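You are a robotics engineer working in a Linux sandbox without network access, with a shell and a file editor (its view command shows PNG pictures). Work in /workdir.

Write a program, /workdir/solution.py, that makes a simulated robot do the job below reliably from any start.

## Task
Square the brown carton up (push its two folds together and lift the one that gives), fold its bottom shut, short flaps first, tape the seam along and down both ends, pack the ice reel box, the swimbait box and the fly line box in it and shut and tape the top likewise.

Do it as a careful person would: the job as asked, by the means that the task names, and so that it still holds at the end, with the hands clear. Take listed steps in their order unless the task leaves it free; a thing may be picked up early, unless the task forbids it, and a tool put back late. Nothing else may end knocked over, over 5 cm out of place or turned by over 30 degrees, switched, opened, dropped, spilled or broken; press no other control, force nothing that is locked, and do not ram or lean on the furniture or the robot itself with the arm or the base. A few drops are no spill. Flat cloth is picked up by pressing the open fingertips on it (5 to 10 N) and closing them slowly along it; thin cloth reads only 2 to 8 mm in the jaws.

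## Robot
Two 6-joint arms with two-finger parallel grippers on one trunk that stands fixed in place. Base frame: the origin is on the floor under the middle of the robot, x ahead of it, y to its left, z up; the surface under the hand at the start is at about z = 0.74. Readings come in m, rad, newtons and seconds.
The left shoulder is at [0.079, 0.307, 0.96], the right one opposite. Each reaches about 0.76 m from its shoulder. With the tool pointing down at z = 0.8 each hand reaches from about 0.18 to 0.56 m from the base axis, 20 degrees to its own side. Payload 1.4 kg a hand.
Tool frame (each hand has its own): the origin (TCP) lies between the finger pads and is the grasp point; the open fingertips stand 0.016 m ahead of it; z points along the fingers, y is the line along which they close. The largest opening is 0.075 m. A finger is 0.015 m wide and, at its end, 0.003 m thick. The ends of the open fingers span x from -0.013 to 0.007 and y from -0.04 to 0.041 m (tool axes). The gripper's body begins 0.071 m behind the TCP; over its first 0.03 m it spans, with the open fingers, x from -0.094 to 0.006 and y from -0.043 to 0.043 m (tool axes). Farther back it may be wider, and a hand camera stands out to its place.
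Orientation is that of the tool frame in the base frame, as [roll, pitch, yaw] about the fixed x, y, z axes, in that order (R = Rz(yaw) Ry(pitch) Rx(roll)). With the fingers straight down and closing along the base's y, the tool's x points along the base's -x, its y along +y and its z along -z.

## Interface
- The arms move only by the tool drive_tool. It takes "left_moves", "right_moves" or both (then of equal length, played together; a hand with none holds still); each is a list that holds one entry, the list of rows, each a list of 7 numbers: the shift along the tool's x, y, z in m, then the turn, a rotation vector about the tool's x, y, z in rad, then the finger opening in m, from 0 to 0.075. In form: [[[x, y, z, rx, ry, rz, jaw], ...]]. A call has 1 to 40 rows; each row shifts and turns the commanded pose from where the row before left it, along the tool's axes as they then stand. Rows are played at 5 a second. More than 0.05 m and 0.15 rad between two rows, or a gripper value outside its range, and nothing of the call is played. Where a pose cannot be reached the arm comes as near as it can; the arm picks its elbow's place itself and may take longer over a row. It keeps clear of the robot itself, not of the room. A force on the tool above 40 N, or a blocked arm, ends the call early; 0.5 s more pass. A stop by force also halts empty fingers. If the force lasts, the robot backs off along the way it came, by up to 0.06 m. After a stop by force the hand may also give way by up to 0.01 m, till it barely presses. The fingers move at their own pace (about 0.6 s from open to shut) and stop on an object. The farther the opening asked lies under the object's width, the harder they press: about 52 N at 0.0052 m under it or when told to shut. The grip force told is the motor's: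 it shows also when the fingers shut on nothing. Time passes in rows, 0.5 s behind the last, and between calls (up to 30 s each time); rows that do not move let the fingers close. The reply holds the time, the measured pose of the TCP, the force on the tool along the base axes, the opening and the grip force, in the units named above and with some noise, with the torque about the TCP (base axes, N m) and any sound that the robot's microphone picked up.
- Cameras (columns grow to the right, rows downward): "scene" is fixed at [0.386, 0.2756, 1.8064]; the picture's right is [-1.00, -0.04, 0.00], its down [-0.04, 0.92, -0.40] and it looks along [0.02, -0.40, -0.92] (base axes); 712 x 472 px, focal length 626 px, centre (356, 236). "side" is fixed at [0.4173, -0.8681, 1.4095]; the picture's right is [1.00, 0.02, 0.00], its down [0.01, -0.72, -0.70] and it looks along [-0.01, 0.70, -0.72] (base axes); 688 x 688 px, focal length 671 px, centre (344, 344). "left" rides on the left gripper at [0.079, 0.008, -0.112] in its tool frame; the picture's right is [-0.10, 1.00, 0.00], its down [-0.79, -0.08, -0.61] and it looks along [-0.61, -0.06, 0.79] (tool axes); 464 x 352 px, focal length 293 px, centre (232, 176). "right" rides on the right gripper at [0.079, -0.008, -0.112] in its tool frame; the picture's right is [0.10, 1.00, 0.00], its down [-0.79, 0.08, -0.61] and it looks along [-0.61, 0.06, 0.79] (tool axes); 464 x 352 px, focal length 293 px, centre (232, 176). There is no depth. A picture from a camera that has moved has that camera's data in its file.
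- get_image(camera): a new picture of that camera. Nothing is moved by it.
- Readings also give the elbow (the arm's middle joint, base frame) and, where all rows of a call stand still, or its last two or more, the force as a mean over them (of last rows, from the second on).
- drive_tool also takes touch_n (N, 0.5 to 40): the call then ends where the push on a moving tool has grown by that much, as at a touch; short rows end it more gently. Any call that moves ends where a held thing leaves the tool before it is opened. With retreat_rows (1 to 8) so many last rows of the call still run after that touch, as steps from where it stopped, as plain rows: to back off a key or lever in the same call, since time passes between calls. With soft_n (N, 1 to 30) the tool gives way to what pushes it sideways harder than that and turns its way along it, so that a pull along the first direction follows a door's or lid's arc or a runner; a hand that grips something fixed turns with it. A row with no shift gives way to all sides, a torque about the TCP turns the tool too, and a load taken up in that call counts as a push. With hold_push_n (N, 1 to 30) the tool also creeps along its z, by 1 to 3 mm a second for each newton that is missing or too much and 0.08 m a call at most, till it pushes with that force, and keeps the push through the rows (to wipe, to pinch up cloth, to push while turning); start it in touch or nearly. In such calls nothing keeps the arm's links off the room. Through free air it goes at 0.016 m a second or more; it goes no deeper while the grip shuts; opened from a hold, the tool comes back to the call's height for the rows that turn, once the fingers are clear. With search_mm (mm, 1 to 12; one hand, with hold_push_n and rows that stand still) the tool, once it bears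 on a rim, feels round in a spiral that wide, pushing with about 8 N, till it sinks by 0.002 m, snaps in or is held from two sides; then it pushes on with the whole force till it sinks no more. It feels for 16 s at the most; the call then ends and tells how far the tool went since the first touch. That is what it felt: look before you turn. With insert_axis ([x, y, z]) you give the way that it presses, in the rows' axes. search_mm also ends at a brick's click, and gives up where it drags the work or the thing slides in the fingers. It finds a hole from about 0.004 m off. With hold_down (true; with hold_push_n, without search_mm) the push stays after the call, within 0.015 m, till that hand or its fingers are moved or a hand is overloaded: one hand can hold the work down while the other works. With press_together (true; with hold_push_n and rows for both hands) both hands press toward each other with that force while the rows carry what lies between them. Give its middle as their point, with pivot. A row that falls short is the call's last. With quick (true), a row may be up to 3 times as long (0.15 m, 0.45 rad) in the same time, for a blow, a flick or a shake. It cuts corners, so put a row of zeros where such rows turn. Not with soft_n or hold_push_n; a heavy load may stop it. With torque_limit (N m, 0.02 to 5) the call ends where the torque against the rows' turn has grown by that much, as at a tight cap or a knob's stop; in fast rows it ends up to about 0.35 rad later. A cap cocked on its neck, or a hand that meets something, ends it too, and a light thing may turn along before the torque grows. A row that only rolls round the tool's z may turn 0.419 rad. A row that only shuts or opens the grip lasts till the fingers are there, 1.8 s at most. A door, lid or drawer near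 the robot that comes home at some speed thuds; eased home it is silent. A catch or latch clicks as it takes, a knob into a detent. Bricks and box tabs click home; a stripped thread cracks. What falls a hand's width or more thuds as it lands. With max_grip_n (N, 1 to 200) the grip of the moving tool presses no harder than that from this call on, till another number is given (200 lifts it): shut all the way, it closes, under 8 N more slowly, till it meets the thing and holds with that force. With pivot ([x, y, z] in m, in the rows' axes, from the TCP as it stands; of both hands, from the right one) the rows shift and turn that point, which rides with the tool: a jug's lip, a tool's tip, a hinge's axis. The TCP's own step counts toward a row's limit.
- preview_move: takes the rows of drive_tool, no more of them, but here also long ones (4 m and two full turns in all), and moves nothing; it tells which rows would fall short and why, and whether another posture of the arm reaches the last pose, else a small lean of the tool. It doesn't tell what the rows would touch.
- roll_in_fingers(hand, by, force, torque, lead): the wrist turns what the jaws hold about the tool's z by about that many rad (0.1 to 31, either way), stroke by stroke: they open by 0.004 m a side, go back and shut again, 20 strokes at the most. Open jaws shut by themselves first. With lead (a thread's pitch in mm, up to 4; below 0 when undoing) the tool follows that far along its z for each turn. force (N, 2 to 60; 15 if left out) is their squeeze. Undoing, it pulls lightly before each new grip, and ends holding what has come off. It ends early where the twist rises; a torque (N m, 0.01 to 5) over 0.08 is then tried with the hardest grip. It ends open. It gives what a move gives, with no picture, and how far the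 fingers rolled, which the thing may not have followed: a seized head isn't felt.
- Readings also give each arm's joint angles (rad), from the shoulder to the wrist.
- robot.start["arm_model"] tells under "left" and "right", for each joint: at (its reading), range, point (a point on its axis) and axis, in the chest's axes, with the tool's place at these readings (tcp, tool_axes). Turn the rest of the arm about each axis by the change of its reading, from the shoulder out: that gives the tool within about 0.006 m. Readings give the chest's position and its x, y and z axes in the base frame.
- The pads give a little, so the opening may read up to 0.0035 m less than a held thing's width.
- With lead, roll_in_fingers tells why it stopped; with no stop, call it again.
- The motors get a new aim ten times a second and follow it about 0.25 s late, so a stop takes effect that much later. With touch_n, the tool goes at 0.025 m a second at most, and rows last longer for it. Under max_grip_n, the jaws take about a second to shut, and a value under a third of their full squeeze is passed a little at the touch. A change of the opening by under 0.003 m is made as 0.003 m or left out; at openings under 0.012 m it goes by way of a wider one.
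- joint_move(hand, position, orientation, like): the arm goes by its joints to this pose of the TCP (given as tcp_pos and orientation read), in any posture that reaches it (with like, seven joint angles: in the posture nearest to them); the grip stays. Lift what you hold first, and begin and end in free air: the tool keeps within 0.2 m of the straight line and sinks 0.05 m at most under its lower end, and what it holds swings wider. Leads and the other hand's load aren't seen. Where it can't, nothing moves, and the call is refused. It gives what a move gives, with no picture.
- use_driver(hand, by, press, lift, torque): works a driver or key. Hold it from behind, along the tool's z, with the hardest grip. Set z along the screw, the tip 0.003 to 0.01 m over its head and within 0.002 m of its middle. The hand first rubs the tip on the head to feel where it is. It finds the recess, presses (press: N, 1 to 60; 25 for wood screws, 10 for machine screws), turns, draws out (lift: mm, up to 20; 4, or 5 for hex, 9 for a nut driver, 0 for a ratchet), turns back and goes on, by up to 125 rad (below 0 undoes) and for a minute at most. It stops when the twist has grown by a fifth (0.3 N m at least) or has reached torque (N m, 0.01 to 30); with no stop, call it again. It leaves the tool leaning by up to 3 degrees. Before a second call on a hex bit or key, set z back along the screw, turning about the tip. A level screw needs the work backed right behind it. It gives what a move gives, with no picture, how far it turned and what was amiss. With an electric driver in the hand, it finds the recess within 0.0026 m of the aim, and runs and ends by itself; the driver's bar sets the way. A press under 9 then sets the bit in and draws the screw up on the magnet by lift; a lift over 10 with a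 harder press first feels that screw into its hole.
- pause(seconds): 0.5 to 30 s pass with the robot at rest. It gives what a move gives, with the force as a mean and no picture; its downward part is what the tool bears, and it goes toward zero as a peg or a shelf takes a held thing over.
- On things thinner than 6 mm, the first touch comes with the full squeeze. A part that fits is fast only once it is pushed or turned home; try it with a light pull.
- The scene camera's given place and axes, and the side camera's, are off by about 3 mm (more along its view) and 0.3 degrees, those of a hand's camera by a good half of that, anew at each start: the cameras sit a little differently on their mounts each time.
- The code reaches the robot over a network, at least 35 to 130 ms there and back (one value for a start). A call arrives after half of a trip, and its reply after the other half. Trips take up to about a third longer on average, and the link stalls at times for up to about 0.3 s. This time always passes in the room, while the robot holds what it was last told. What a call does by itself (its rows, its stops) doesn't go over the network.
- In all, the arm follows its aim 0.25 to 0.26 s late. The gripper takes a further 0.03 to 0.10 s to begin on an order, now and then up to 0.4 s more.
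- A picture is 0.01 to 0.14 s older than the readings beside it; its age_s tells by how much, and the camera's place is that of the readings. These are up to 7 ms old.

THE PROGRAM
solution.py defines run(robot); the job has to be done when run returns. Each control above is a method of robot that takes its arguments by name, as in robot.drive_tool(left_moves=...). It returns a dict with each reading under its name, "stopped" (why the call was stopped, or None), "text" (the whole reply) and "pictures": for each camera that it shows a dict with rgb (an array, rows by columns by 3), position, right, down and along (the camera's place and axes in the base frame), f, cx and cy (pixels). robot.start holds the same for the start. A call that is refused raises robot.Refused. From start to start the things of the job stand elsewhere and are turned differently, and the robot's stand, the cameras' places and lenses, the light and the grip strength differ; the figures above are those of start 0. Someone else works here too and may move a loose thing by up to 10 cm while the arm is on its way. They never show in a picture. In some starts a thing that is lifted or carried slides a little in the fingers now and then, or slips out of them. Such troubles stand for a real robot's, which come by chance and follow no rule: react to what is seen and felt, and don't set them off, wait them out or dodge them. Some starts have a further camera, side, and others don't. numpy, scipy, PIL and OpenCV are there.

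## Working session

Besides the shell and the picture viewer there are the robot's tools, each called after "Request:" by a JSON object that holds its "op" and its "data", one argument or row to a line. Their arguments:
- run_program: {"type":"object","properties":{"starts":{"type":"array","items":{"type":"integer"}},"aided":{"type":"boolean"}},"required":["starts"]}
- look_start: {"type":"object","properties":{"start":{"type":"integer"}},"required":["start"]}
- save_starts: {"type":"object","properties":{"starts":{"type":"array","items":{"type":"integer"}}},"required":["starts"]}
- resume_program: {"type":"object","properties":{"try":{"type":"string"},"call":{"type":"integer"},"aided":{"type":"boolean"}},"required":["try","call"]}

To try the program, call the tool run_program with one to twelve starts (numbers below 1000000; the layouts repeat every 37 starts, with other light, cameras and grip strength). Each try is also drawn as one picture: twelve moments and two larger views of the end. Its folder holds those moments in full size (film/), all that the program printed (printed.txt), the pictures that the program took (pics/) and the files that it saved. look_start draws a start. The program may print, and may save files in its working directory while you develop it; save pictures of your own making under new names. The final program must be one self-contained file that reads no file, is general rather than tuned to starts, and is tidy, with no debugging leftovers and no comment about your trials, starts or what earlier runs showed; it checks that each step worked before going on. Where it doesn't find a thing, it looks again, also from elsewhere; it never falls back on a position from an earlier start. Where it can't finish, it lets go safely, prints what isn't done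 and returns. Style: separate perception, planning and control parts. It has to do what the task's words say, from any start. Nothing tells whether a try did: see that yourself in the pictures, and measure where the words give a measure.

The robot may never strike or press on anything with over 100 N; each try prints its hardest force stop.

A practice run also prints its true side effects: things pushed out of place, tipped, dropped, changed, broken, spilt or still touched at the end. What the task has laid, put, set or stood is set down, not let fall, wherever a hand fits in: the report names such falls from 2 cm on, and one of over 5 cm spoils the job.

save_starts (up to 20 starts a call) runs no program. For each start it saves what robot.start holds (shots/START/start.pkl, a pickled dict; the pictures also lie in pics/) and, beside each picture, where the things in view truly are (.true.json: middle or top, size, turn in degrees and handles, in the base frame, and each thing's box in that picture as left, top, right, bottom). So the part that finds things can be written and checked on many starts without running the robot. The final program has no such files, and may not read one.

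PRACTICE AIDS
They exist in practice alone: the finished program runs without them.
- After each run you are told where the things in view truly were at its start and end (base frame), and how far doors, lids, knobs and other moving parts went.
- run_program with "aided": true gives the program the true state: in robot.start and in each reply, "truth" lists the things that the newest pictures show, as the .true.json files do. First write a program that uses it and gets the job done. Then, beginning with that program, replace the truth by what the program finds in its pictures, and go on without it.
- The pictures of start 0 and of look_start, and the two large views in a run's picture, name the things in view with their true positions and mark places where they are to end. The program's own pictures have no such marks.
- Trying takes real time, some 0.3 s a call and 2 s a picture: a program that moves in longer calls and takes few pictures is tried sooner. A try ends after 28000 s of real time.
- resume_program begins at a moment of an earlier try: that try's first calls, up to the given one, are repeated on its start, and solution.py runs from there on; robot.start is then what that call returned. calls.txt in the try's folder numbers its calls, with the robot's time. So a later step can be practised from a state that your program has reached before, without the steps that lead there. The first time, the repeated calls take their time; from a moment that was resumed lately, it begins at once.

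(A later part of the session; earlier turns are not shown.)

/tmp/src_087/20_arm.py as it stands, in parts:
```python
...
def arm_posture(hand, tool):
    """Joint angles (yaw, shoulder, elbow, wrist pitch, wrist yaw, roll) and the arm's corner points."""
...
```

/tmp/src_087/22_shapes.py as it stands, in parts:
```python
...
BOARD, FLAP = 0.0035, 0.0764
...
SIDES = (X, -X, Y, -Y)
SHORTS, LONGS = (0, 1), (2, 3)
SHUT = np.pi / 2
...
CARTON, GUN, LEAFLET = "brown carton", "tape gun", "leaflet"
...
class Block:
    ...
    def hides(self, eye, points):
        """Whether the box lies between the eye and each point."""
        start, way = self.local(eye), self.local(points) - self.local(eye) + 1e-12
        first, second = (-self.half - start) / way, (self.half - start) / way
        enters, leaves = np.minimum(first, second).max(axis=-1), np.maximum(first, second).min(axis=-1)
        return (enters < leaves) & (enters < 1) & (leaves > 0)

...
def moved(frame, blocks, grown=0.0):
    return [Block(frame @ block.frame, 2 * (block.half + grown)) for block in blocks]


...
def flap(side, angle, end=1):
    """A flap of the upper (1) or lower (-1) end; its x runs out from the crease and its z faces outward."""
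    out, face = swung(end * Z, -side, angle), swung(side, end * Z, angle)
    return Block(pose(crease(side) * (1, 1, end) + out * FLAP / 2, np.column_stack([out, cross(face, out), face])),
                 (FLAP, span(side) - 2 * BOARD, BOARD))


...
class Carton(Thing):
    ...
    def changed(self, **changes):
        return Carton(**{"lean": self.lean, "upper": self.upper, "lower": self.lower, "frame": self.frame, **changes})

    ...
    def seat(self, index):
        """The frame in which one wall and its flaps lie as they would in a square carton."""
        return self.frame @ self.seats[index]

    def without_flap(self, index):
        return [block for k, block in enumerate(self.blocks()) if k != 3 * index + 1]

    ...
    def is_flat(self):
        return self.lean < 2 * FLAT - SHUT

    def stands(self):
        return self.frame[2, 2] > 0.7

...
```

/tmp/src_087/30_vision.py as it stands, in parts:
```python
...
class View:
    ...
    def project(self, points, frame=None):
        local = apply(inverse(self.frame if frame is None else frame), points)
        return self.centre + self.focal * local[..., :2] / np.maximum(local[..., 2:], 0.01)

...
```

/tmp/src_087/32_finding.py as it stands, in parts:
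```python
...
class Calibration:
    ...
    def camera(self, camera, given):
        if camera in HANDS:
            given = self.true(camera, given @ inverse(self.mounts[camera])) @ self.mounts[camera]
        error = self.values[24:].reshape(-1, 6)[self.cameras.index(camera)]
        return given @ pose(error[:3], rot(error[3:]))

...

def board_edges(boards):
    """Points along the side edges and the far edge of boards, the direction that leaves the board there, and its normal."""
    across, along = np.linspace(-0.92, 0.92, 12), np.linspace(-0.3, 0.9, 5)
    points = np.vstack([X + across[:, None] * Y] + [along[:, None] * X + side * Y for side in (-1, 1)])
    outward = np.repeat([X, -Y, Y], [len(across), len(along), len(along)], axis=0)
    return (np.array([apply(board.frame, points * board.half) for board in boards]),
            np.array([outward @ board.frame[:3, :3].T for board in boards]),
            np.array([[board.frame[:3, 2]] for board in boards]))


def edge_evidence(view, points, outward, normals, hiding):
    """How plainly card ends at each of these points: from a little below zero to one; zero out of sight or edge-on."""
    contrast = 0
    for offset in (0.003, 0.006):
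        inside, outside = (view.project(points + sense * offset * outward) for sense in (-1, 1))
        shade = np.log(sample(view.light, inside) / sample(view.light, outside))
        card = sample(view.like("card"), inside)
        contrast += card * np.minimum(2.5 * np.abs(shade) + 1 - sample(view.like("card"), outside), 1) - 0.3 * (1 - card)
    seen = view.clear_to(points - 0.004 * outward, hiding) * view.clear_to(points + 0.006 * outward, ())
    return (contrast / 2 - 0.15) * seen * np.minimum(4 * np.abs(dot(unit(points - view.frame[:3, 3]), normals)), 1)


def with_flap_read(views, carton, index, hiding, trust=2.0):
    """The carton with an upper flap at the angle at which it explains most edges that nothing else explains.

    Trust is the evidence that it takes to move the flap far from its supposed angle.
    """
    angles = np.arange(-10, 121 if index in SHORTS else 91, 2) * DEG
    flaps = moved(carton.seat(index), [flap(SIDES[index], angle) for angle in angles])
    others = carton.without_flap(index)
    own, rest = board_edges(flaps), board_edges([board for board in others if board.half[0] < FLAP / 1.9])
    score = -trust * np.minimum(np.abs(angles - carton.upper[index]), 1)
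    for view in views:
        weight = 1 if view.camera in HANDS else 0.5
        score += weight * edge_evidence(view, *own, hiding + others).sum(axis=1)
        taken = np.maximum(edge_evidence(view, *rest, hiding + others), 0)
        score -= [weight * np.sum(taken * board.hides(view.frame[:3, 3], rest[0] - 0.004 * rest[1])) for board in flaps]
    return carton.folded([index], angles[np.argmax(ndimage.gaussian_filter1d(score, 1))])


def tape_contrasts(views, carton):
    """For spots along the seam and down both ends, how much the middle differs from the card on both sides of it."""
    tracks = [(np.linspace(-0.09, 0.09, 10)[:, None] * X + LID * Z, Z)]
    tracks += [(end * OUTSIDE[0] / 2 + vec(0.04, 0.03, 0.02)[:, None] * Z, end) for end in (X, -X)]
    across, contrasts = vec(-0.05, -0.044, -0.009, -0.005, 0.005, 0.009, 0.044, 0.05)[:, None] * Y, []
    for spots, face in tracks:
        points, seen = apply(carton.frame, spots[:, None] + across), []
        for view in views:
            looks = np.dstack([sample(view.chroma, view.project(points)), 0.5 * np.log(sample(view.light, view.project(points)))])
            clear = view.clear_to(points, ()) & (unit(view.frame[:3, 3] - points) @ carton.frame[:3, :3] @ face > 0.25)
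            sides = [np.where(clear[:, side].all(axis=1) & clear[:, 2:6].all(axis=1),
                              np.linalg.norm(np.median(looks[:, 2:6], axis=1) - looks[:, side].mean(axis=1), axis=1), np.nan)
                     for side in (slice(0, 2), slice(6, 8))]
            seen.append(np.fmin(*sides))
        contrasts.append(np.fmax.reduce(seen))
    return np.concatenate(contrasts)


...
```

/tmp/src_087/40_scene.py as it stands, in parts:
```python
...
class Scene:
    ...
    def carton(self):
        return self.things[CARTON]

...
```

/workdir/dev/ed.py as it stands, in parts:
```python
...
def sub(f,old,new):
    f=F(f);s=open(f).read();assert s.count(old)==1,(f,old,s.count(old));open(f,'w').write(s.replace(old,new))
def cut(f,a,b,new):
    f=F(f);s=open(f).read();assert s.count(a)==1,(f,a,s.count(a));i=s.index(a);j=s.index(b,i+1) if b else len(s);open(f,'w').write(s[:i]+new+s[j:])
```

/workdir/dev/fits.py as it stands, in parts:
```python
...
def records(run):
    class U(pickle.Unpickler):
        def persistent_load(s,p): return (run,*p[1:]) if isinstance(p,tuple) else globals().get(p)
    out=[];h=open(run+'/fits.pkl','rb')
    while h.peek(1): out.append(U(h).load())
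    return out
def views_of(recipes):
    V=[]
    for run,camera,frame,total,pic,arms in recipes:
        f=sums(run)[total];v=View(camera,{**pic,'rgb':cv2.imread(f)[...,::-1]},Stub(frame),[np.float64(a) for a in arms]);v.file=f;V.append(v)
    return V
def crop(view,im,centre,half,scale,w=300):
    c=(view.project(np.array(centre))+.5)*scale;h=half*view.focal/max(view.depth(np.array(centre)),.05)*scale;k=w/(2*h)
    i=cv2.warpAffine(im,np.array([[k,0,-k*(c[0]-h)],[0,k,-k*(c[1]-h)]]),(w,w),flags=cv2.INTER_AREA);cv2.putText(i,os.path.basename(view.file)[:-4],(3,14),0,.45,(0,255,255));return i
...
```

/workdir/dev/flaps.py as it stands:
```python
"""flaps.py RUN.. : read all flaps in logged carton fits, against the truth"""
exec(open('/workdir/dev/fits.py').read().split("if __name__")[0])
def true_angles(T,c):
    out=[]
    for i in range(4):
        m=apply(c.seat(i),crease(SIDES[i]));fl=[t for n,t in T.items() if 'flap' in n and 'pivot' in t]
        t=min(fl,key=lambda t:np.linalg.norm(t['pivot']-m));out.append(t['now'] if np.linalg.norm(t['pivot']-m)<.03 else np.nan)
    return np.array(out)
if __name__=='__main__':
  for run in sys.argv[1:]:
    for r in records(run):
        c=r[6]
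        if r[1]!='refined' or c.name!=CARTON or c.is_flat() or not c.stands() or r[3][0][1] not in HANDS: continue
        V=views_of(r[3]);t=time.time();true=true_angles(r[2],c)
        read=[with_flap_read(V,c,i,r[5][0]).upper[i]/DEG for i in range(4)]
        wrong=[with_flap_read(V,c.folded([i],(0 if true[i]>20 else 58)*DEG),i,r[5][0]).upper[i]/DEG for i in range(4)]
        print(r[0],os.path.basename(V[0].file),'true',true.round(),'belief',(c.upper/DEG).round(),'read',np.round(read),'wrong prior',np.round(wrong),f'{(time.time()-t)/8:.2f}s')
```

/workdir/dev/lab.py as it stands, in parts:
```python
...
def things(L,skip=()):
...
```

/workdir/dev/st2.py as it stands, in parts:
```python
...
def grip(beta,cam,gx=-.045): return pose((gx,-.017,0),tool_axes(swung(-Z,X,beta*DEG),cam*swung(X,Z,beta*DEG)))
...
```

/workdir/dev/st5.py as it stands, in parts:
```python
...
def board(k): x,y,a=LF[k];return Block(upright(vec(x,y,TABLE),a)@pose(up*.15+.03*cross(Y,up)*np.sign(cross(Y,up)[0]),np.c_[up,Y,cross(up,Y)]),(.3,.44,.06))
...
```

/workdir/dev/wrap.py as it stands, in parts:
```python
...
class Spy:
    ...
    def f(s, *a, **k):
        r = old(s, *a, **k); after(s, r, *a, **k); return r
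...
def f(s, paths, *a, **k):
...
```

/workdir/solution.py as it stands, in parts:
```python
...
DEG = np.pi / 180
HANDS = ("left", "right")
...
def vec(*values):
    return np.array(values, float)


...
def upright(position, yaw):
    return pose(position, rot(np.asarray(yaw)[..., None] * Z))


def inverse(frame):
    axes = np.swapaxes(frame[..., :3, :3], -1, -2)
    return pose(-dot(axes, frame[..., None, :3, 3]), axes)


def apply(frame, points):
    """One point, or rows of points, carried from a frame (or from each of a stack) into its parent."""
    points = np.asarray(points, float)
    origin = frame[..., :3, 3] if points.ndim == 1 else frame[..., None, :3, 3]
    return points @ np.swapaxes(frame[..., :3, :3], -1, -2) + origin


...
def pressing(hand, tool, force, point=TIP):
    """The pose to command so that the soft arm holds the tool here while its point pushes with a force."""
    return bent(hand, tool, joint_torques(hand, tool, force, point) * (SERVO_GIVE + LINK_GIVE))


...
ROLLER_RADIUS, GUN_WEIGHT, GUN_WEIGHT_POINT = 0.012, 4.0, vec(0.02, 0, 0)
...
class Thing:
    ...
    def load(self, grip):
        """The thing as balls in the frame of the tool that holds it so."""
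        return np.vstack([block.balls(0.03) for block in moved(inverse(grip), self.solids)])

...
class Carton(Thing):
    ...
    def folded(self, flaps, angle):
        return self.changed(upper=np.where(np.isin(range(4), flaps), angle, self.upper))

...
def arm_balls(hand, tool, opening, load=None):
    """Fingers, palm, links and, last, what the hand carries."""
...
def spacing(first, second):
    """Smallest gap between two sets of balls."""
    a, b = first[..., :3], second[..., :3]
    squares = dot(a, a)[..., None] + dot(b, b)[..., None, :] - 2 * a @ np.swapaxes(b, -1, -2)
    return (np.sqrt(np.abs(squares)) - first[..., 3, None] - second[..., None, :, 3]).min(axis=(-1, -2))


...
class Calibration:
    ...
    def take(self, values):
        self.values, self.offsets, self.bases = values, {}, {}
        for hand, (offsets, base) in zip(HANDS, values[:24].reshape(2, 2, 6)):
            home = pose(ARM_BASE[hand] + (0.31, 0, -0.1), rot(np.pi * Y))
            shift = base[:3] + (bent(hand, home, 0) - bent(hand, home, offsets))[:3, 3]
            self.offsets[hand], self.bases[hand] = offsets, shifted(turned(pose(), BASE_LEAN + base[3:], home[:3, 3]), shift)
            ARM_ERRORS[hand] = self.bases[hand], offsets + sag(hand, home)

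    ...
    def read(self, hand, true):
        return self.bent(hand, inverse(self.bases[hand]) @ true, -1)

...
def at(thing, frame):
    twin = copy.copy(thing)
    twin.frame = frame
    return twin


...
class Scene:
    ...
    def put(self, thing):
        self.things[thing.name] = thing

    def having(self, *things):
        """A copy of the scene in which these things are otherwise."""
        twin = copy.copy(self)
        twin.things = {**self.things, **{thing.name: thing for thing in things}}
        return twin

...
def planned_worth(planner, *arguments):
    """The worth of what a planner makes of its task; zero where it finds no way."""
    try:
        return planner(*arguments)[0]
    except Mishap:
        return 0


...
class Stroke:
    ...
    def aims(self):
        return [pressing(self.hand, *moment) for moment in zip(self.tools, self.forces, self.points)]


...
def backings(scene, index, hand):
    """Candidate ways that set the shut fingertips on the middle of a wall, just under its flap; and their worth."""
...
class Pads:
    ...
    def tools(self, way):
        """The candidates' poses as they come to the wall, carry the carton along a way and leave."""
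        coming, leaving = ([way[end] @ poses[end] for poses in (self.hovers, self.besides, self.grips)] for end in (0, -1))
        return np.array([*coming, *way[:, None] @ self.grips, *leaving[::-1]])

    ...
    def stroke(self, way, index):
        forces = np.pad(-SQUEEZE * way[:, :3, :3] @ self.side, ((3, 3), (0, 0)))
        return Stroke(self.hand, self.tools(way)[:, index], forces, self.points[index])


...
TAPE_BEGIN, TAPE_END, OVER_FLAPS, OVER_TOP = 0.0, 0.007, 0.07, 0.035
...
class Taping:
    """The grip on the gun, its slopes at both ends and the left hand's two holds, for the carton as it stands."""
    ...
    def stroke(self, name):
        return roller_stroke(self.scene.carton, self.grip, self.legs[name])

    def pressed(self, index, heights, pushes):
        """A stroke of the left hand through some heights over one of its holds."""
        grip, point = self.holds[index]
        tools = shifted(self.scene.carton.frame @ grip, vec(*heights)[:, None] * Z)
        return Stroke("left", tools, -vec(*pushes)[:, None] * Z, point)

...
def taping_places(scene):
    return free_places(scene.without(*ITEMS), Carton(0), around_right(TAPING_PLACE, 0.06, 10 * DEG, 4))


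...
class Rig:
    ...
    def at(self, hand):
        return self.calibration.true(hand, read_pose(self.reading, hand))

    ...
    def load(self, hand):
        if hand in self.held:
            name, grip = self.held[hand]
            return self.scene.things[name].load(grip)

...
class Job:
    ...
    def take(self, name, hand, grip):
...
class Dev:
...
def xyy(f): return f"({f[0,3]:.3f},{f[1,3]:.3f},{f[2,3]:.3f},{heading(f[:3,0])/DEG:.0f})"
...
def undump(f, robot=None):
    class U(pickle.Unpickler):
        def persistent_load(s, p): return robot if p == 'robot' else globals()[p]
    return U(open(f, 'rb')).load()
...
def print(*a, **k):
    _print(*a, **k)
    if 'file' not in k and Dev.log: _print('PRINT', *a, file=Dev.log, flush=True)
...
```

```bash
cd /workdir; awk '/===== 11/{p=1} p' runs/090_start32/log.txt | cut -c1-250 | grep -v "   fit" | grep -v ">travel" | head -64
```

```text
[493 826s] ===== 11 packing the swimbait box real=930
[497 830s] LOC swimbait box (0.317,0.326,0.762,-172) ['sc', 'si', 'le'] err[0.6 2.1 0.5] -0.1d tilt90 
[498 832s] take:2670 | l[0.275 0.32  0.779] e[-3. -1.  0.] 0.6d F[-0.  1.  0.] g75 w87 b 90? 90 90? 90 t -1 0 1 -1 @0.369,0.092,0.792 y-45 t90
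[499 838s] fingers left 29.1mm 14.7N
[500 838s] take:2676 | l[0.276 0.32  0.802] e[-2. -0. -1.] 0.6d F[ 0.  0. -2.] g29 held[-4. -1. -0.] w87 b 90? 90 90? 90 t -1 0 1 -1 @0.369,0.092,0.792 y-45 t90
[504 843s] LOC brown carton (0.318,0.038,0.792,-45) ['sc', 'si', 'le'] err[0.8 2.5 0.3] +0.1d lean2.3 up[ 1. -0.  1. -1.]  w87 b 90 90 90 90 t -1 0 1 -1 @0.369,0.092,0.792 y-45 t90
[507 843s] LOAD swimbait box [ 0.039  0.03  -0.   ] [ 0.001 -1.     0.   ] err[-1.   1.1  1. ] 
[509 854s] put_in:3022 | l[0.341 0.067 0.896] e[-4.  1.  1.] 0.3d F[1. 1. 0.] g29 held[-0.  1.  4.] w87 b 90 90 90 90 t -1 0 1 -1 @0.369,0.092,0.792 y-45 t90
[510 856s] put_in:3023 | l[0.342 0.067 0.842] e[-3.  1.  2.] 0.4d F[-1.  0.  4.] g29 H8:ice+3 held[-1.  1.  4.] w87 b 90 90 90 90 t -1 0 1 -1 @0.369,0.092,0.792 y-45 t90
[511 858s] fingers left 37.4mm 0.0N
[512 860s] put_in:3028 | l[0.344 0.067 0.985] e[-1.  1. -1.] 0.4d F[-1.  0. -1.] g37 w87 b 90 90 90 90 t -1 0 1 -1 @0.369,0.092,0.792 y-45 t90
[514 862s] pause (0.5,) w87 b 90 90 90? 90 t -1 0 1 -1 @0.369,0.092,0.792 y-45 t90
[514 862s] ===== 12 folding the top's short flaps real=962
[518 868s] LOC brown carton (0.318,0.038,0.792,-45) ['sc', 'si', 'le'] err[1.8 1.8 0.3] -0.2d lean1.5 up[-0. -1.  1.  0.]  w87 b 90 90? 90? 90 t -1 0 1 -1 @0.369,0.092,0.792 y-45 t90
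[519 871s] clasp:2789 | l[0.357 0.104 0.891] e[-4.  0. -0.] 0.8d F[-2.  2.  0.] g30 w87 b 90 90? 90? 90 t -1 0 1 -1 @0.369,0.092,0.792 y-45 t90
[520 872s] fingers left 2.6mm 59.2N
[521 876s]    MOVED ice reel box [0.341, 0.063, 0.767] -47.0 -> [0.445, -0.161, 0.768] -48.0 0
[521 876s]    MOVED swimbait box [0.314, 0.038, 0.809] -135.0 -> [0.417, -0.186, 0.81] -136.0 90
[521 876s]    MOVED fly line box [0.293, 0.012, 0.765] 134.0 -> [0.396, -0.211, 0.765] 133.0 0
[521 876s] pinch_carry:2802 | l[ 0.463 -0.122  0.892] e[-5.  3. -1.] 1.0d F[-2.  4. -1.] g3 f6:ftf-5 w87 b 90 90? 90? 90 t -1 0 1 -1 @0.473,-0.133,0.793 y-46 t90
[522 877s] pinch_carry:2803 | l[ 0.463 -0.123  0.892] e[-5.  2.  1.] 1.1d F[0. 2. 1.] g3 f6:ftf-4 w87 b 90 90? 90? 90 t -1 0 1 -1 @0.473,-0.133,0.793 y-46 t90
[523 879s] fingers left 29.4mm 0.1N
[524 880s] pinch_carry:2806 | l[ 0.431 -0.09   0.952] e[-0. -0. -1.] 0.7d F[ 1. -3.  1.] g29 w87 b 90 90? 90? 90 t -1 0 1 -1 @0.474,-0.133,0.792 y-46 t90
[530 884s] LOC brown carton (0.422,-0.186,0.792,-46) ['ri', 'sc', 'si'] err[0.7 2.6 0.3] -0.7d lean1.9 up[ 1. -2. -1.  0.]  w87 b 90? 90 90? 90? t -1 0 1 -1 @0.474,-0.133,0.792 y-46 t90
[536 892s] LOC brown carton (0.421,-0.188,0.792,-46) ['sc', 'si', 'ri', 'le'] err[-0.   1.   0.3] +0.3d lean2.4 up[ 0. -0.  0. -1.]  w87 b 90 90 90 90? t -1 0 1 -1 @0.474,-0.133,0.792 y-46 t90
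[537 899s] fold:2874 | r[ 0.466 -0.233  0.848] e[17. -5. 13.] 4.4d F[ 0. -2.  5.] g0 f1:rtf-1 | l[ 0.33  -0.088  0.83 ] e[-2. -1.  2.] 0.5d F[-1.  1. -0.] g0 w87 b 90 90 90 90? t -1 99 1 -1 @0.473,-0.133,0.792 y-46 t90
[538 904s] pause (4,) w87 b 90 90 90 90? t -1 100 1 -1 @0.473,-0.133,0.792 y-46 t90
[539 907s] fold:2876 | r[ 0.479 -0.239  0.921] e[ 1. -3. -1.] 0.4d F[-0.  1. -1.] g0 | l[ 0.311 -0.069  0.831] e[-4.  1. -1.] 0.8d F[ 1. -1. -1.] g0 w87 b 90 90 90 90? t -1 57 1 -1 @0.473,-0.133,0.792 y-46 t90
[549 913s] LOC brown carton (0.422,-0.187,0.792,-46) ['ri', 'le', 'sc', 'si'] err[2.  0.8 0.3] +0.1d lean2.3 up[58. -1.  0. -1.]  w87 b 90? 90 90? 90 t -1 57 1 -1 @0.473,-0.133,0.792 y-46 t90
[549 913s] FLAPS (0.422,-0.187,0.792,-46) err[2.  0.8 0.3] +0.1d lean2.3 up[58. -1.  0. -1.]  w87 b 90? 90 90? 90 t -1 57 1 -1 @0.473,-0.133,0.792 y-46 t90
[554 917s] LOC brown carton (0.420,-0.187,0.792,-46) ['sc', 'si', 'ri'] err[-0.   1.   0.3] +0.2d lean2.3 up[57. -1.  0. -1.]  w87 b 90 90 90? 90 t -1 57 1 -1 @0.473,-0.133,0.792 y-46 t90
[555 921s] clasp:2789 | r[ 0.462 -0.28   0.823] e[-1.  2.  5.] 0.5d F[-1. -0.  4.] g60 f1:rtf-2 w87 b 90 90 90? 90 t -1 124 1 -1 @0.473,-0.133,0.792 y-46 t90
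[556 924s]    MOVED ice reel box [0.445, -0.162, 0.767] -48.0 -> [0.443, -0.158, 0.767] -48.0 0
[556 924s]    MOVED swimbait box [0.417, -0.186, 0.809] -136.0 -> [0.415, -0.182, 0.809] -136.0 90
[556 924s]    ! ['stopped in row 1 (right hand): the held thing left the tool; the commanded pose is now the measured one']
[556 924s] fingers right 24.3mm 4.0N
[557 934s] pause (9,) w87 b 90 90 90? 90 t -1 148 1 -1 @0.471,-0.129,0.792 y-46 t90
[558 935s] fingers right 60.5mm 0.2N
[559 938s] crease:2886 | r[ 0.457 -0.283  0.947] e[-2.  0. -1.] 0.3d F[ 1. -0.  1.] g60 w87 b 90 90 90? 90 t -1 92 1 -1 @0.471,-0.130,0.792 y-46 t90
[568 946s] LOC brown carton (0.420,-0.184,0.792,-47) ['ri', 'le', 'sc', 'si'] err[2.5 1.6 0.3] -0.3d lean2.6 up[90. -0. -0. -1.]  w87 b 90 90 90 90 t -1 92 1 -1 @0.471,-0.130,0.792 y-46 t90
[568 946s] FLAPS (0.420,-0.184,0.792,-47) err[2.5 1.6 0.3] -0.3d lean2.6 up[92. -0. -0. -1.]  w87 b 90 90 90 90 t -1 92 1 -1 @0.471,-0.130,0.792 y-46 t90
[574 957s] LOC brown carton (0.418,-0.183,0.792,-46) ['sc', 'si', 'le', 'ri'] err[0.2 3.  0.3] +0.3d lean2.4 up[92. -2.  0. -1.]  w87 b 90? 90 90? 90 t -1 92 1 -1 @0.471,-0.130,0.792 y-46 t90
[575 964s] fold:2874 | l[ 0.357 -0.126  0.835] e[  9. -14.  16.] 5.3d F[ 1. -3.  3.] g0 f1:ltf-3 | r[ 0.5   -0.282  0.834] e[-0.  0.  0.] 0.2d F[0. 0. 0.] g0 f1:rw+3 w87 b 90? 90 90? 90 t 117 89 0 -1 @0.470,-0.128,0.792 y-46 t90
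[576 969s] pause (4,) w87 b 90? 90 90? 90 t 119 89 0 -1 @0.470,-0.128,0.792 y-46 t90
[577 972s] fold:2876 | l[ 0.337 -0.107  0.93 ] e[ 1. -1. -1.] 0.5d F[ 0. -2.  0.] g0 | r[ 0.521 -0.3    0.836] e[0. 1. 2.] 0.3d F[-2.  2.  0.] g0 w87 b 90? 90 90? 90 t 84 89 0 -1 @0.470,-0.128,0.792 y-46 t90
[586 978s] LOC brown carton (0.419,-0.182,0.792,-46) ['le', 'ri', 'sc', 'si'] err[2.2 1.3 0.3] -0.3d lean2.4 up[92. 56.  1. -2.]  w87 b 90 90 90? 90 t 80 89 0 -1 @0.470,-0.128,0.792 y-46 t90
[586 978s] FLAPS (0.419,-0.182,0.792,-46) err[2.2 1.3 0.3] -0.3d lean2.3 up[90. 82.  1. -2.]  w87 b 90 90 90? 90 t 80 89 0 -1 @0.470,-0.128,0.792 y-46 t90
[587 980s] pause (0.5,) w87 b 90 90 90? 90 t 69 89 0 -1 @0.470,-0.128,0.792 y-46 t90
[587 980s] ===== 13 folding the top's long flaps real=1091
[593 986s] LOC brown carton (0.418,-0.182,0.792,-46) ['sc', 'si', 'le', 'ri'] err[1.7 0.8 0.3] +0.1d lean1.9 up[90. 82. -1. -2.]  w87 b 90? 90 90? 90 t 69 89 0 -1 @0.470,-0.128,0.792 y-46 t90
[594 993s]    MOVED swimbait box [0.413, -0.181, 0.809] -136.0 -> [0.408, -0.183, 0.809] -126.0 90
[594 993s] fold:2874 | l[ 0.454 -0.119  0.89 ] e[50. 21. 62.] 17.2d F[ 8. 14. 30.] g0 f10:ftf-8 | r[ 0.352 -0.251  0.84 ] e[-7. -2. -3.] 2.0d F[-4. -3.  2.] g0 f1:bw-2 w92 b 90? 90 90? 90 t 71 89 16 -1 @0.462,-0.127,0.792 y-39 t90
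[595 998s] pause (4,) w92 b 90? 90 90? 90 t 73 89 18 -1 @0.462,-0.127,0.792 y-39 t90
[596 1001s]    MOVED swimbait box [0.408, -0.183, 0.809] -126.0 -> [0.395, -0.197, 0.809] -126.0 90
[596 1001s] fold:2876 | l[ 0.442 -0.139  0.925] e[ 3.  2. -1.] 1.1d F[-0.  1. -1.] g0 f0:ftf-3 | r[ 0.335 -0.272  0.839] e[ 0. -1. -2.] 0.9d F[ 0. -1. -0.] g0 w92 b 90? 90 90? 90 t 69 89 7 -1 @0.449,-0.140,0.792 y-39 t90
[599 1001s]    find brown carton 232 336 0.69 3
[599 1001s]    find brown carton 186 312 0.60 3
[603 1011s]    MOVED ice reel box [0.441, -0.157, 0.767] -48.0 -> [0.418, -0.167, 0.767] -36.0 0
[603 1011s]    MOVED fly line box [0.394, -0.208, 0.765] 133.0 -> [0.373, -0.22, 0.765] 145.0 0
[605 1011s] LOC brown carton (0.400,-0.196,0.792,-39) ['le', 'ri', 'sc', 'si'] err[2.5 1.5 0.3] -0.1d lean-2.4 up[90. 82.  2. -0.]  w92 b 90 90 90 90 t 69 89 7 -1 @0.449,-0.140,0.792 y-39 t90
[605 1011s] FLAPS (0.400,-0.196,0.792,-39) err[2.6 1.4 0.3] -0.0d lean-2.5 up[88. 69.  2. -0.]  w92 b 90 90 90 90 t 69 89 7 -1 @0.449,-0.140,0.792 y-39 t90
[609 1016s] LOC brown carton (0.399,-0.194,0.792,-39) ['sc', 'si', 'le'] err[1.4 3.1 0.3] +0.1d lean-2.7 up[88. 69.  1.  0.]  w92 b 90 90 90 90 t 69 89 7 -1 @0.449,-0.140,0.792 y-39 t90
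[610 1019s] clasp:2789 | l[ 0.438 -0.129  0.891] e[-1.  1. -0.] 0.4d F[-2.  2. -0.] g30 f6:ftf+1 w92 b 90 90 90 90 t 69 89 7 -1 @0.449,-0.140,0.792 y-39 t90
[611 1021s] fingers left 2.6mm 58.6N
```

```bash
cd /workdir; cat > /tmp/a.py <<'E'
exec(open('/workdir/solution.py').read()); Dev.log=open('/dev/null','w')
job=undump('runs/090_start16/state_6.pkl')[0]; job.rig.calibration.take(job.rig.calibration.values)
sc=job.scene; c=sc.carton
print(xyy(c.frame), (c.upper/DEG).round(), [ (n,xyy(t.frame)) for n,t in sc.things.items()])
print([(job.rig.calibration.offsets[h]/DEG).round(1) for h in HANDS])
print([xyy(p) for p in taping_places(sc)[:12]])
for place in [(0.446,-0.196,-50),(0.425,-0.19,-45),(0.425,-0.19,-55),(0.40,-0.19,-50)]:
  for first in (44,48,52):
    cc=at(c,upright(vec(place[0],place[1],c.frame[2,3]),place[2]*DEG)).folded([2],first*DEG)
    s=sc.having(cc)
    print(place,first,[round(planned_worth(fold_with,s,3,h),3) for h in HANDS],[round(backings(s,2,h)[1].max(),3) for h in HANDS])
E
python3 /tmp/a.py
```

```text
(0.451,-0.196,0.867,-56) [92. 90.  0. -0.] [('brown carton', '(0.451,-0.196,0.867,-56)'), ('leaflet', '(0.800,-0.166,0.740,5)'), ('tape gun', '(0.566,-0.547,0.769,11)'), ('ice reel box', '(0.442,0.274,0.760,77)'), ('fly line box', '(0.570,0.239,0.757,76)'), ('swimbait box', '(0.462,0.372,0.755,-17)')]
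[array([ 0. ,  0.3, -0.8, -1.2, -1.1, -5.8]), array([ 0.2, -0.2, -0.2,  0.8, -1.5, -0.1])]
['(0.470,-0.190,0.867,-45)', '(0.470,-0.205,0.867,-45)', '(0.470,-0.175,0.867,-45)', '(0.470,-0.220,0.867,-45)', '(0.470,-0.160,0.867,-45)', '(0.455,-0.190,0.867,-55)', '(0.470,-0.190,0.867,-50)', '(0.470,-0.190,0.867,-40)', '(0.455,-0.205,0.867,-55)', '(0.455,-0.175,0.867,-55)', '(0.485,-0.190,0.867,-45)', '(0.470,-0.205,0.867,-50)']
(0.446, -0.196, -50) 44 [0, 0] [np.float64(0.342), np.float64(-0.736)]
(0.446, -0.196, -50) 48 [0, np.float64(0.074)] [np.float64(0.342), np.float64(-0.736)]
(0.446, -0.196, -50) 52 [0, np.float64(0.147)] [np.float64(0.342), np.float64(-0.736)]
(0.425, -0.19, -45) 44 [0, 0] [np.float64(0.391), np.float64(-0.477)]
(0.425, -0.19, -45) 48 [0, np.float64(0.113)] [np.float64(0.391), np.float64(-0.477)]
(0.425, -0.19, -45) 52 [0, np.float64(0.148)] [np.float64(0.391), np.float64(-0.477)]
(0.425, -0.19, -55) 44 [0, 0] [np.float64(0.318), np.float64(-0.736)]
(0.425, -0.19, -55) 48 [0, np.float64(0.081)] [np.float64(0.318), np.float64(-0.736)]
(0.425, -0.19, -55) 52 [0, np.float64(0.146)] [np.float64(0.318), np.float64(-0.736)]
(0.4, -0.19, -50) 44 [0, 0] [np.float64(0.369), np.float64(-0.514)]
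(0.4, -0.19, -50) 48 [0, np.float64(0.113)] [np.float64(0.369), np.float64(-0.514)]
(0.4, -0.19, -50) 52 [0, np.float64(0.148)] [np.float64(0.369), np.float64(-0.514)]
```

```bash
cd /workdir; grep -h "meet the other arm" runs/0[7-9]*/log.txt | grep -v PRINT | cut -c1-200 | head -20; grep -l "meet the other arm" runs/0[7-9]*/log.txt; cat > /tmp/a.py <<'E'
exec(open('/workdir/solution.py').read()); Dev.log=open('/dev/null','w')
job=undump('runs/090_start13/state_7.pkl')[0]; job.rig.calibration.take(job.rig.calibration.values)
sc=job.scene; c=sc.carton
sc.put(at(c,upright(vec(0.375,-0.189,c.frame[2,3]),-60*DEG)))
t0=Taping(sc); print(t0.worth,t0.grip.round(3))
g=t0.grip.copy(); g[:3,3]=(-0.046,-0.018,-0.008)
t=Taping(sc,[g]); print(t.worth)
L=t.pressed(1,[OVER_TOP,0,0,0,0],[0,0,6,12,18]); R=t.stroke('seam')
rt=R.tools[-1]; ra=pressing('right',np.array(R.aims()[-1:]),GUN_WEIGHT*Z,apply(inverse(g),GUN_WEIGHT_POINT))[0]
print(rt[:3,3],L.tools[:,:3,3])
for a in L.aims():
    l=arm_balls('left',a,.03); r=arm_balls('right',ra,.022)
    d=np.linalg.norm(l[:,None,:3]-r[None,:,:3],axis=-1)-l[:,None,3]-r[None,:,3]
    print(a[:3,3],d.min().round(4),np.unravel_index(d.argmin(),d.shape), spacing(l,arm_balls('right',ra,.022,t.load(g))).round(4))
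E
python3 /tmp/a.py
```

```text
[333 593s]    ! ['left hand out of reach, approached as far as the arm can: row 3 (row 3: the arm would meet the other arm; short by 0.008 m and 0.0 rad)']
[335 595s]    ! ['right hand out of reach, approached as far as the arm can: row 1 (row 1: the arm would meet the other arm; short by 0.008 m and 0.0 rad)']
[336 596s]    ! ['right hand out of reach, approached as far as the arm can: row 1 (row 1: the arm would meet the other arm; short by 0.008 m and 0.017 rad)']
[337 596s]    ! ['right hand out of reach, approached as far as the arm can: row 1 (row 1: the arm would meet the other arm; short by 0.006 m and 0.017 rad)']
[343 602s]    ! ['left hand out of reach, approached as far as the arm can: row 14 (row 14: the arm would meet the other arm; short by 0.015 m and 0.035 rad)']
runs/090_start13/log.txt
0.18382540540884906 [[ 0.94   0.     0.342 -0.045]
 [ 0.    -1.     0.    -0.017]
 [ 0.342  0.    -0.94  -0.008]
 [ 0.     0.     0.     1.   ]]
0.17703603460816317
[0.252 0.041 1.053] [[ 0.424 -0.155  0.972]
 [ 0.424 -0.155  0.937]
 [ 0.424 -0.155  0.937]
 [ 0.424 -0.155  0.937]
 [ 0.424 -0.155  0.937]]
[ 0.423 -0.154  0.982] 0.046 (np.int64(54), np.int64(0)) 0.046
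[ 0.424 -0.155  0.937] 0.0457 (np.int64(54), np.int64(0)) 0.0457
[ 0.425 -0.153  0.914] 0.0466 (np.int64(54), np.int64(0)) 0.0466
[ 0.426 -0.15   0.892] 0.0477 (np.int64(54), np.int64(0)) 0.0477
[ 0.426 -0.146  0.869] 0.0489 (np.int64(54), np.int64(0)) 0.0489
```

```bash
cd /workdir; sed -i 's/^g=t0.grip.copy(); /g=gun_grip(np.ones(1),np.full(1,-0.045),vec(0))[0]; /' /tmp/a.py; cat >> /tmp/a.py <<'E'
for n,leg in t.legs.items():
    if n in('seam','end','cut'):
        s=t.stroke(n); l=arm_balls('left',L.aims()[1],.03)
        print(n,[round(float(spacing(l,arm_balls('right',x,.022))),3) for x in s.tools])
print(arm_posture('left',L.tools[1])[1], arm_posture('right',rt)[1])
E
python3 /tmp/a.py; awk '/===== 7/{p=1} p' runs/090_start13/log.txt | sed -n 1,3p | cut -c1-100; sed -n '333,336p' runs/090_start13/calls.txt
```

```text
0.18382540540884906 [[ 0.94   0.     0.342 -0.045]
 [ 0.    -1.     0.    -0.017]
 [ 0.342  0.    -0.94  -0.008]
 [ 0.     0.     0.     1.   ]]
0.1668393285789369
[0.245 0.051 1.042] [[ 0.424 -0.155  0.972]
 [ 0.424 -0.155  0.937]
 [ 0.424 -0.155  0.937]
 [ 0.424 -0.155  0.937]
 [ 0.424 -0.155  0.937]]
[ 0.423 -0.154  0.982] 0.0329 (np.int64(54), np.int64(0)) 0.0329
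[ 0.424 -0.155  0.937] 0.0326 (np.int64(54), np.int64(0)) 0.0326
[ 0.425 -0.153  0.914] 0.0335 (np.int64(54), np.int64(0)) 0.0335
[ 0.426 -0.15   0.892] 0.0346 (np.int64(54), np.int64(0)) 0.0346
[ 0.426 -0.146  0.869] 0.0358 (np.int64(54), np.int64(0)) 0.0358
seam [0.109, 0.092, 0.092, 0.087, 0.041, 0.031]
end [0.038, 0.038, 0.039]
cut [0.06, 0.078, 0.078, 0.067]
(array([0.077, 0.289, 0.96 ]), array([0.289, 0.144, 1.022]), array([0.497, 0.002, 1.025]), array([ 0.509, -0.006,  0.953])) (array([ 0.062, -0.28 ,  0.96 ]), array([ 0.062, -0.272,  1.224]), array([ 0.078, -0.074,  1.067]), array([ 0.083, -0.001,  1.067]))
[256 473s] ===== 7 taping the bottom real=546
[257 482s] approach:2654>travel | l[ 0.246 -0.096  0.963] e[-2. -2.  6.] 1.1d F[-0. -0.  1.] g30 
[258 483s] approach:2654>travel | l[ 0.247 -0.095  0.957] e[-0. -1.  0.] 0.2d F[-1. -0.  1.] g30 
333 593.2 s drive_tool
334 594.0 s drive_tool
335 594.9 s drive_tool
336 595.7 s drive_tool
```

```bash
cd /workdir; for f in runs/08[1-9]*/log.txt runs/090*/log.txt; do grep -B1 "LOAD tape gun\|PRINT.*shifted in" $f | grep "fit tape gun" | awk '{printf "%s ", $NF}'; done; echo; grep -B6 -A3 "shifted in" runs/090_start29/log.txt | cut -c1-230; grep -c "shifted in" runs/08[1-9]*/log.txt runs/090*/log.txt | grep -v ":0"
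```

```text
0.76 0.82 0.73 0.75 0.74 0.84 0.70 0.85 0.78 0.79 0.73 0.72 0.64 0.75 0.80 0.69 0.78 0.72 0.73 0.75 0.73 0.65 0.49 0.58 0.62 0.65 0.55 0.67 0.72 0.67 0.73 0.69 0.76 0.73 0.68 0.76 0.74 0.87 0.53 0.59 0.69 0.65 0.74 0.75 0.77 0.80 0.68 0.67 0.76 0.72 0.77 0.28 0.68 0.79 0.76 0.72 0.81 0.81 0.80 
[537 855s] take_gun:2894 | r[ 0.46  -0.591  0.761] e[-0.  2. -0.] 0.7d F[-0. -0.  1.] g55 f0:table+2 w88 b 91 89 52 53 t 0 0 1 1 @0.478,-0.129,0.866 y146 t90
[538 857s] fingers right 21.9mm 56.6N
[539 858s] take_gun:2902 | r[ 0.461 -0.588  0.79 ] e[ -3.  -1. -10.] 1.0d F[ 1. -1. -2.] g26 held[-18.   3.  26.] w88 b 91 89 52 53 t 0 0 1 1 @0.478,-0.129,0.866 y146 t90
[540 867s] tape:2954>travel | r[ 0.581 -0.285  1.098] e[ -5.  -5. -10.] 4.3d F[-2.  2. -5.] g22 held[-19.  -5.  26.] roller[154.  -3.  43.] true[159.  28.  52.] 
[541 870s] inspect_load:2512>travel | l[ 0.484 -0.168  1.096] e[3. 1. 0.] 1.3d F[-2.  2. -1.] g30 
[545 870s]    fit tape gun 34 122 0.28
PRINT trying again: the tape gun has shifted in the fingers
[546 872s] withdraw:2386 | l[ 0.487 -0.168  1.098] e[4. 0. 2.] 0.4d F[-2.  1. -1.] g30 | r[ 0.58  -0.286  1.097] e[ -4.  -3. -14.] 4.2d F[ 2. -2. -3.] g22 held[-18.  -4.  28.] roller[152.  -4.  42.] true[155.  27.  49.] w88 b 91 8
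[547 879s] lay_gun:2906>travel | r[ 0.46  -0.592  0.792] e[-4. -5. -8.] 2.3d F[-2.  2. -3.] g22 held[-13.   3.  28.] 
[548 881s] lay_gun:2907 | r[ 0.466 -0.583  0.785] e[ 2.  4. 15.] 3.1d F[-3. -3. 15.] g22 held[-13.   2.  23.] w88 b 91 89 52 53 t 0 0 1? 1 @0.478,-0.129,0.866 y146 t90
runs/083_start28/log.txt:1
runs/090_start29/log.txt:1
```

```bash
cd /workdir; cp -r src /tmp/src_090; cat dev/ed.py; cat dev/vis.py | head -8 | cut -c1-200; python3 - <<'E'
exec(open('/workdir/dev/ed.py').read())
cut('32','def board_edges','def edge_evidence','''def board_edges(boards, ends=(1,)):
    """Points along the sides and the far or near end of boards, the direction that leaves the board there, and its normal."""
    across, along = np.linspace(-0.92, 0.92, 12), np.linspace(-0.3, 0.9, 5)
    edges = [(end * X, across[:, None] * Y) for end in ends] + [(side * Y, along[:, None] * X) for side in (-1, 1)]
    points, outward = np.vstack([out + run for out, run in edges]), np.vstack([out + 0 * run for out, run in edges])
    return (np.array([apply(board.frame, points * board.half) for board in boards]),
            np.array([outward @ board.frame[:3, :3].T for board in boards]),
            np.array([[board.frame[:3, 2]] for board in boards]))


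''')
sub('32','board_edges([board for board in others if board.half[0] < FLAP / 1.9])','board_edges([board for board in others if board.half[0] < FLAP / 1.9], (1, -1))')
E
cat > dev/flapreg.py <<'E'
"""flapreg.py RUN.. : errors of flap readings in logged inspections, new against old code"""
import sys
runs=sys.argv[1:]; sys.argv=['x']
exec(open('/workdir/dev/flaps.py').read().split("if __name__=='__main__'")[0].split('\n',1)[1])
new=with_flap_read
o=open('/tmp/src_090/32_finding.py').read(); G=dict(globals()); exec(o[o.index('def board_edges'):o.index('def tape_contrasts')],G); old=G['with_flap_read']
E=[]
for run in runs:
    for r in records(run):
        c=r[6]
        if r[1]!='refined' or c.name!=CARTON or c.is_flat() or not c.stands() or len(r[3])<4 or not any(v[1] in HANDS for v in r[3][:1]+r[3][2:3]): continue
        true=true_angles(r[2],c)
        if np.nanmax(true)<20 or np.isnan(true).any(): continue
        if r[3][0][1] not in HANDS and true[2:].min()<80: continue
        V=views_of(r[3]); c=c.changed(upper=true*DEG)
        for i in (range(4) if true[2:].max()<20 else LONGS):
            if true[i]<20: continue
            for vs,tag in ((V,'all'),([v for v in V if v.camera!='side'],'noside')):
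                e=[f(vs,c,i,r[5][0]).upper[i]/DEG-true[i] for f in (old,new)]; E.append(e)
                if np.abs(e).max()>7: print(run[5:],r[0],i,tag,true.round(),np.round(e),flush=True)
E=np.abs(E); print(len(E),(E>7).sum(0),np.median(E,0))
E
(time python3 dev/flapreg.py runs/090_start{24,29,30,33} > /tmp/f1.txt 2>&1 &  python3 dev/flapreg.py runs/089_start{18,21,22,23} >/tmp/f2.txt 2>&1; wait) 2>&1 | grep real; cat /tmp/f1.txt /tmp/f2.txt | tail -40; python3 /tmp/a.py 2>/dev/null | head -0
```

```text
import os;os.chdir('/workdir')
import glob
def F(f): return glob.glob('src/'+f+'*')[0] if f[0].isdigit() else f
def sub(f,old,new):
    f=F(f);s=open(f).read();assert s.count(old)==1,(f,old,s.count(old));open(f,'w').write(s.replace(old,new))
def cut(f,a,b,new):
    f=F(f);s=open(f).read();assert s.count(a)==1,(f,a,s.count(a));i=s.index(a);j=s.index(b,i+1) if b else len(s);open(f,'w').write(s[:i]+new+s[j:])
import time,sys,json,glob,pickle,os;sys.path[:0]=['/workdir','/workdir/dev']
exec(''.join(open(f).read() for f in sorted(glob.glob('/workdir/src/[1-3]*.py'))))
np.set_printoptions(precision=3,suppress=True,linewidth=200)
from layouts import truth
def load(f):
    p=json.load(open(f[:-4]+'.json'));p['rgb']=cv2.imread(f)[...,::-1];return p
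def draw(view,outlines=(),blocks=(),scale=1,mask=True):
    im=view.rgb[...,::-1].copy()
real	0m53.099s
090_start24 181 0 noside [95. -1. -1.  0.] [9. 9.]
090_start24 334 3 noside [90. 90. 90. 90.] [-16. -16.]
090_start29 180 0 all [90.  0.  0.  0.] [-10. -10.]
090_start29 180 0 noside [90.  0.  0.  0.] [-8. -8.]
090_start29 180 0 all [90.  0.  0.  0.] [-12. -12.]
090_start29 180 0 noside [90.  0.  0.  0.] [-8. -8.]
090_start29 198 0 all [91.  0.  0.  0.] [-9. -9.]
090_start29 198 0 all [91.  0.  0.  0.] [-9. -9.]
090_start33 158 0 noside [58.  0.  0.  0.] [-12. -12.]
090_start33 158 0 noside [58.  0.  0.  0.] [-10. -10.]
090_start33 196 0 noside [101.   0.   0.   0.] [7. 7.]
090_start33 196 0 noside [101.   0.   0.   0.] [7. 7.]
090_start33 355 3 noside [90. 90. 90. 90.] [-14. -14.]
332 [13 13] [0.8 0.8]
089_start18 335 2 all [90. 90. 90. 90.] [-8. -8.]
089_start18 335 2 noside [90. 90. 90. 90.] [-8. -8.]
089_start18 335 3 all [90. 90. 90. 90.] [-98. -98.]
089_start18 335 3 noside [90. 90. 90. 90.] [-98. -98.]
089_start18 340 3 all [90. 90. 90. 90.] [-12. -12.]
089_start18 340 3 noside [90. 90. 90. 90.] [-12. -12.]
089_start21 187 0 all [102.   0.   0.   0.] [-24. -24.]
089_start21 187 0 all [102.   0.   0.   0.] [-26. -26.]
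089_start21 187 0 noside [102.   0.   0.   0.] [-26. -26.]
089_start21 376 3 all [90. 90. 90. 90.] [-16. -16.]
089_start21 376 3 noside [90. 90. 90. 90.] [-16. -16.]
089_start23 159 0 all [101.   0.   0.   0.] [-23. -23.]
089_start23 159 0 noside [101.   0.   0.   0.] [-23. -23.]
089_start23 159 0 all [101.   0.   0.   0.] [-23. -23.]
089_start23 159 0 noside [101.   0.   0.   0.] [-23. -23.]
089_start23 380 3 all [91. 90. 90. 90.] [-100. -100.]
089_start23 380 3 noside [91. 90. 90. 90.] [-84. -84.]
089_start23 389 2 all [91. 90. 90. 90.] [-14. -14.]
089_start23 389 2 noside [91. 90. 90. 90.] [-14. -14.]
089_start23 389 3 all [91. 90. 90. 90.] [-10. -10.]
089_start23 389 3 noside [91. 90. 90. 90.] [-10. -10.]
089_start23 389 2 all [91. 90. 90. 90.] [-14. -14.]
089_start23 389 2 noside [91. 90. 90. 90.] [-14. -14.]
089_start23 389 3 all [91. 90. 90. 90.] [-10. -10.]
089_start23 389 3 noside [91. 90. 90. 90.] [-10. -10.]
380 [25 25] [0.9 0.9]
```

```bash
cd /workdir; cat > /tmp/b.py <<'E'
import sys;sys.argv=['x']
exec(open('/workdir/dev/flaps.py').read().split("if __name__=='__main__'")[0].split('\n',1)[1])
ims=[]
for run,call in (('089_start18',335),('089_start23',380)):
  r=[r for r in records('runs/'+run) if r[0]==call and r[1]=='refined'][0]
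  views=views_of(r[3]); carton=r[6].folded(range(4),SHUT); hiding=r[5][0]; index=3
  angles = np.arange(-10, 91, 10) * DEG
  flaps = moved(carton.seat(index), [flap(SIDES[index], angle) for angle in angles])
  others = carton.without_flap(index)
  own, rest = board_edges(flaps), board_edges([board for board in others if board.half[0] < FLAP / 1.9],(1,-1))
  for view in views:
        a=edge_evidence(view, *own, hiding + others).sum(axis=1)
        taken = np.maximum(edge_evidence(view, *rest, hiding + others), 0)
        b=np.array([np.sum(taken * board.hides(view.frame[:3, 3], rest[0] - 0.004 * rest[1])) for board in flaps])
        print(view.camera[:2],a.round(1),b.round(1))
        im=view.rgb[...,::-1].astype(np.uint8).copy()
        for p in view.project(own[0][0]): cv2.circle(im,tuple(np.int32(p)),2,(0,255,255),-1)
        ims.append(crop(view,im,carton.frame[:3,3],.2,1,300))
cv2.imwrite('v/a.jpg',np.vstack([np.hstack(ims[:4]),np.hstack(ims[4:8])]))
E
python3 /tmp/b.py
```

```text
sc [ 1.2  0.1 -0.9 -1.1 -1.4 -1.9 -0.  -0.8 -0.1 -0.8  1.4] [0. 0. 0. 0. 0. 0. 0. 0. 0. 0. 0.]
si [-1.6 -1.3 -1.3 -1.7 -2.1 -0.8 -0.7 -2.8  0.9  3.5  2.8] [0. 0. 0. 0. 0. 0. 0. 0. 0. 0. 0.]
le [ 4.2 -1.2 -0.8 -0.9 -1.3 -0.6 -0.  -0.4  2.3 -0.9  1.7] [0. 0. 0. 0. 0. 0. 0. 0. 0. 0. 0.]
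ri [ 3.9  2.9 -1.2 -1.8 -2.2 -2.3 -0.1  4.8 -1.2 -1.3 -1.1] [0. 0. 0. 0. 0. 0. 0. 0. 0. 0. 0.]
sc [-2.8 -2.6 -2.1 -2.4 -3.  -1.9 -0.6 -0.1 -0.5 -1.7  1.1] [0. 0. 0. 0. 0. 0. 0. 0. 0. 0. 0.]
si [ 7.2 -4.5 -5.  -5.5 -5.1 -4.5 -3.4 -3.3 -3.6 -3.6 -2. ] [0. 0. 0. 0. 0. 0. 0. 0. 0. 0. 0.]
ri [-0.8 -0.3  0.  -1.3 -1.1 -2.1 -2.1 -1.  -0.7  0.3  0.8] [0. 0. 0. 0. 0. 0. 0. 0. 0. 0. 0.]
le [ 6.9  8.3  7.5  5.9  0.2  1.  -1.1 -0.5 -0.4  0.8  3. ] [0. 0. 0. 0. 0. 0. 0. 0. 0. 0. 0.]
```

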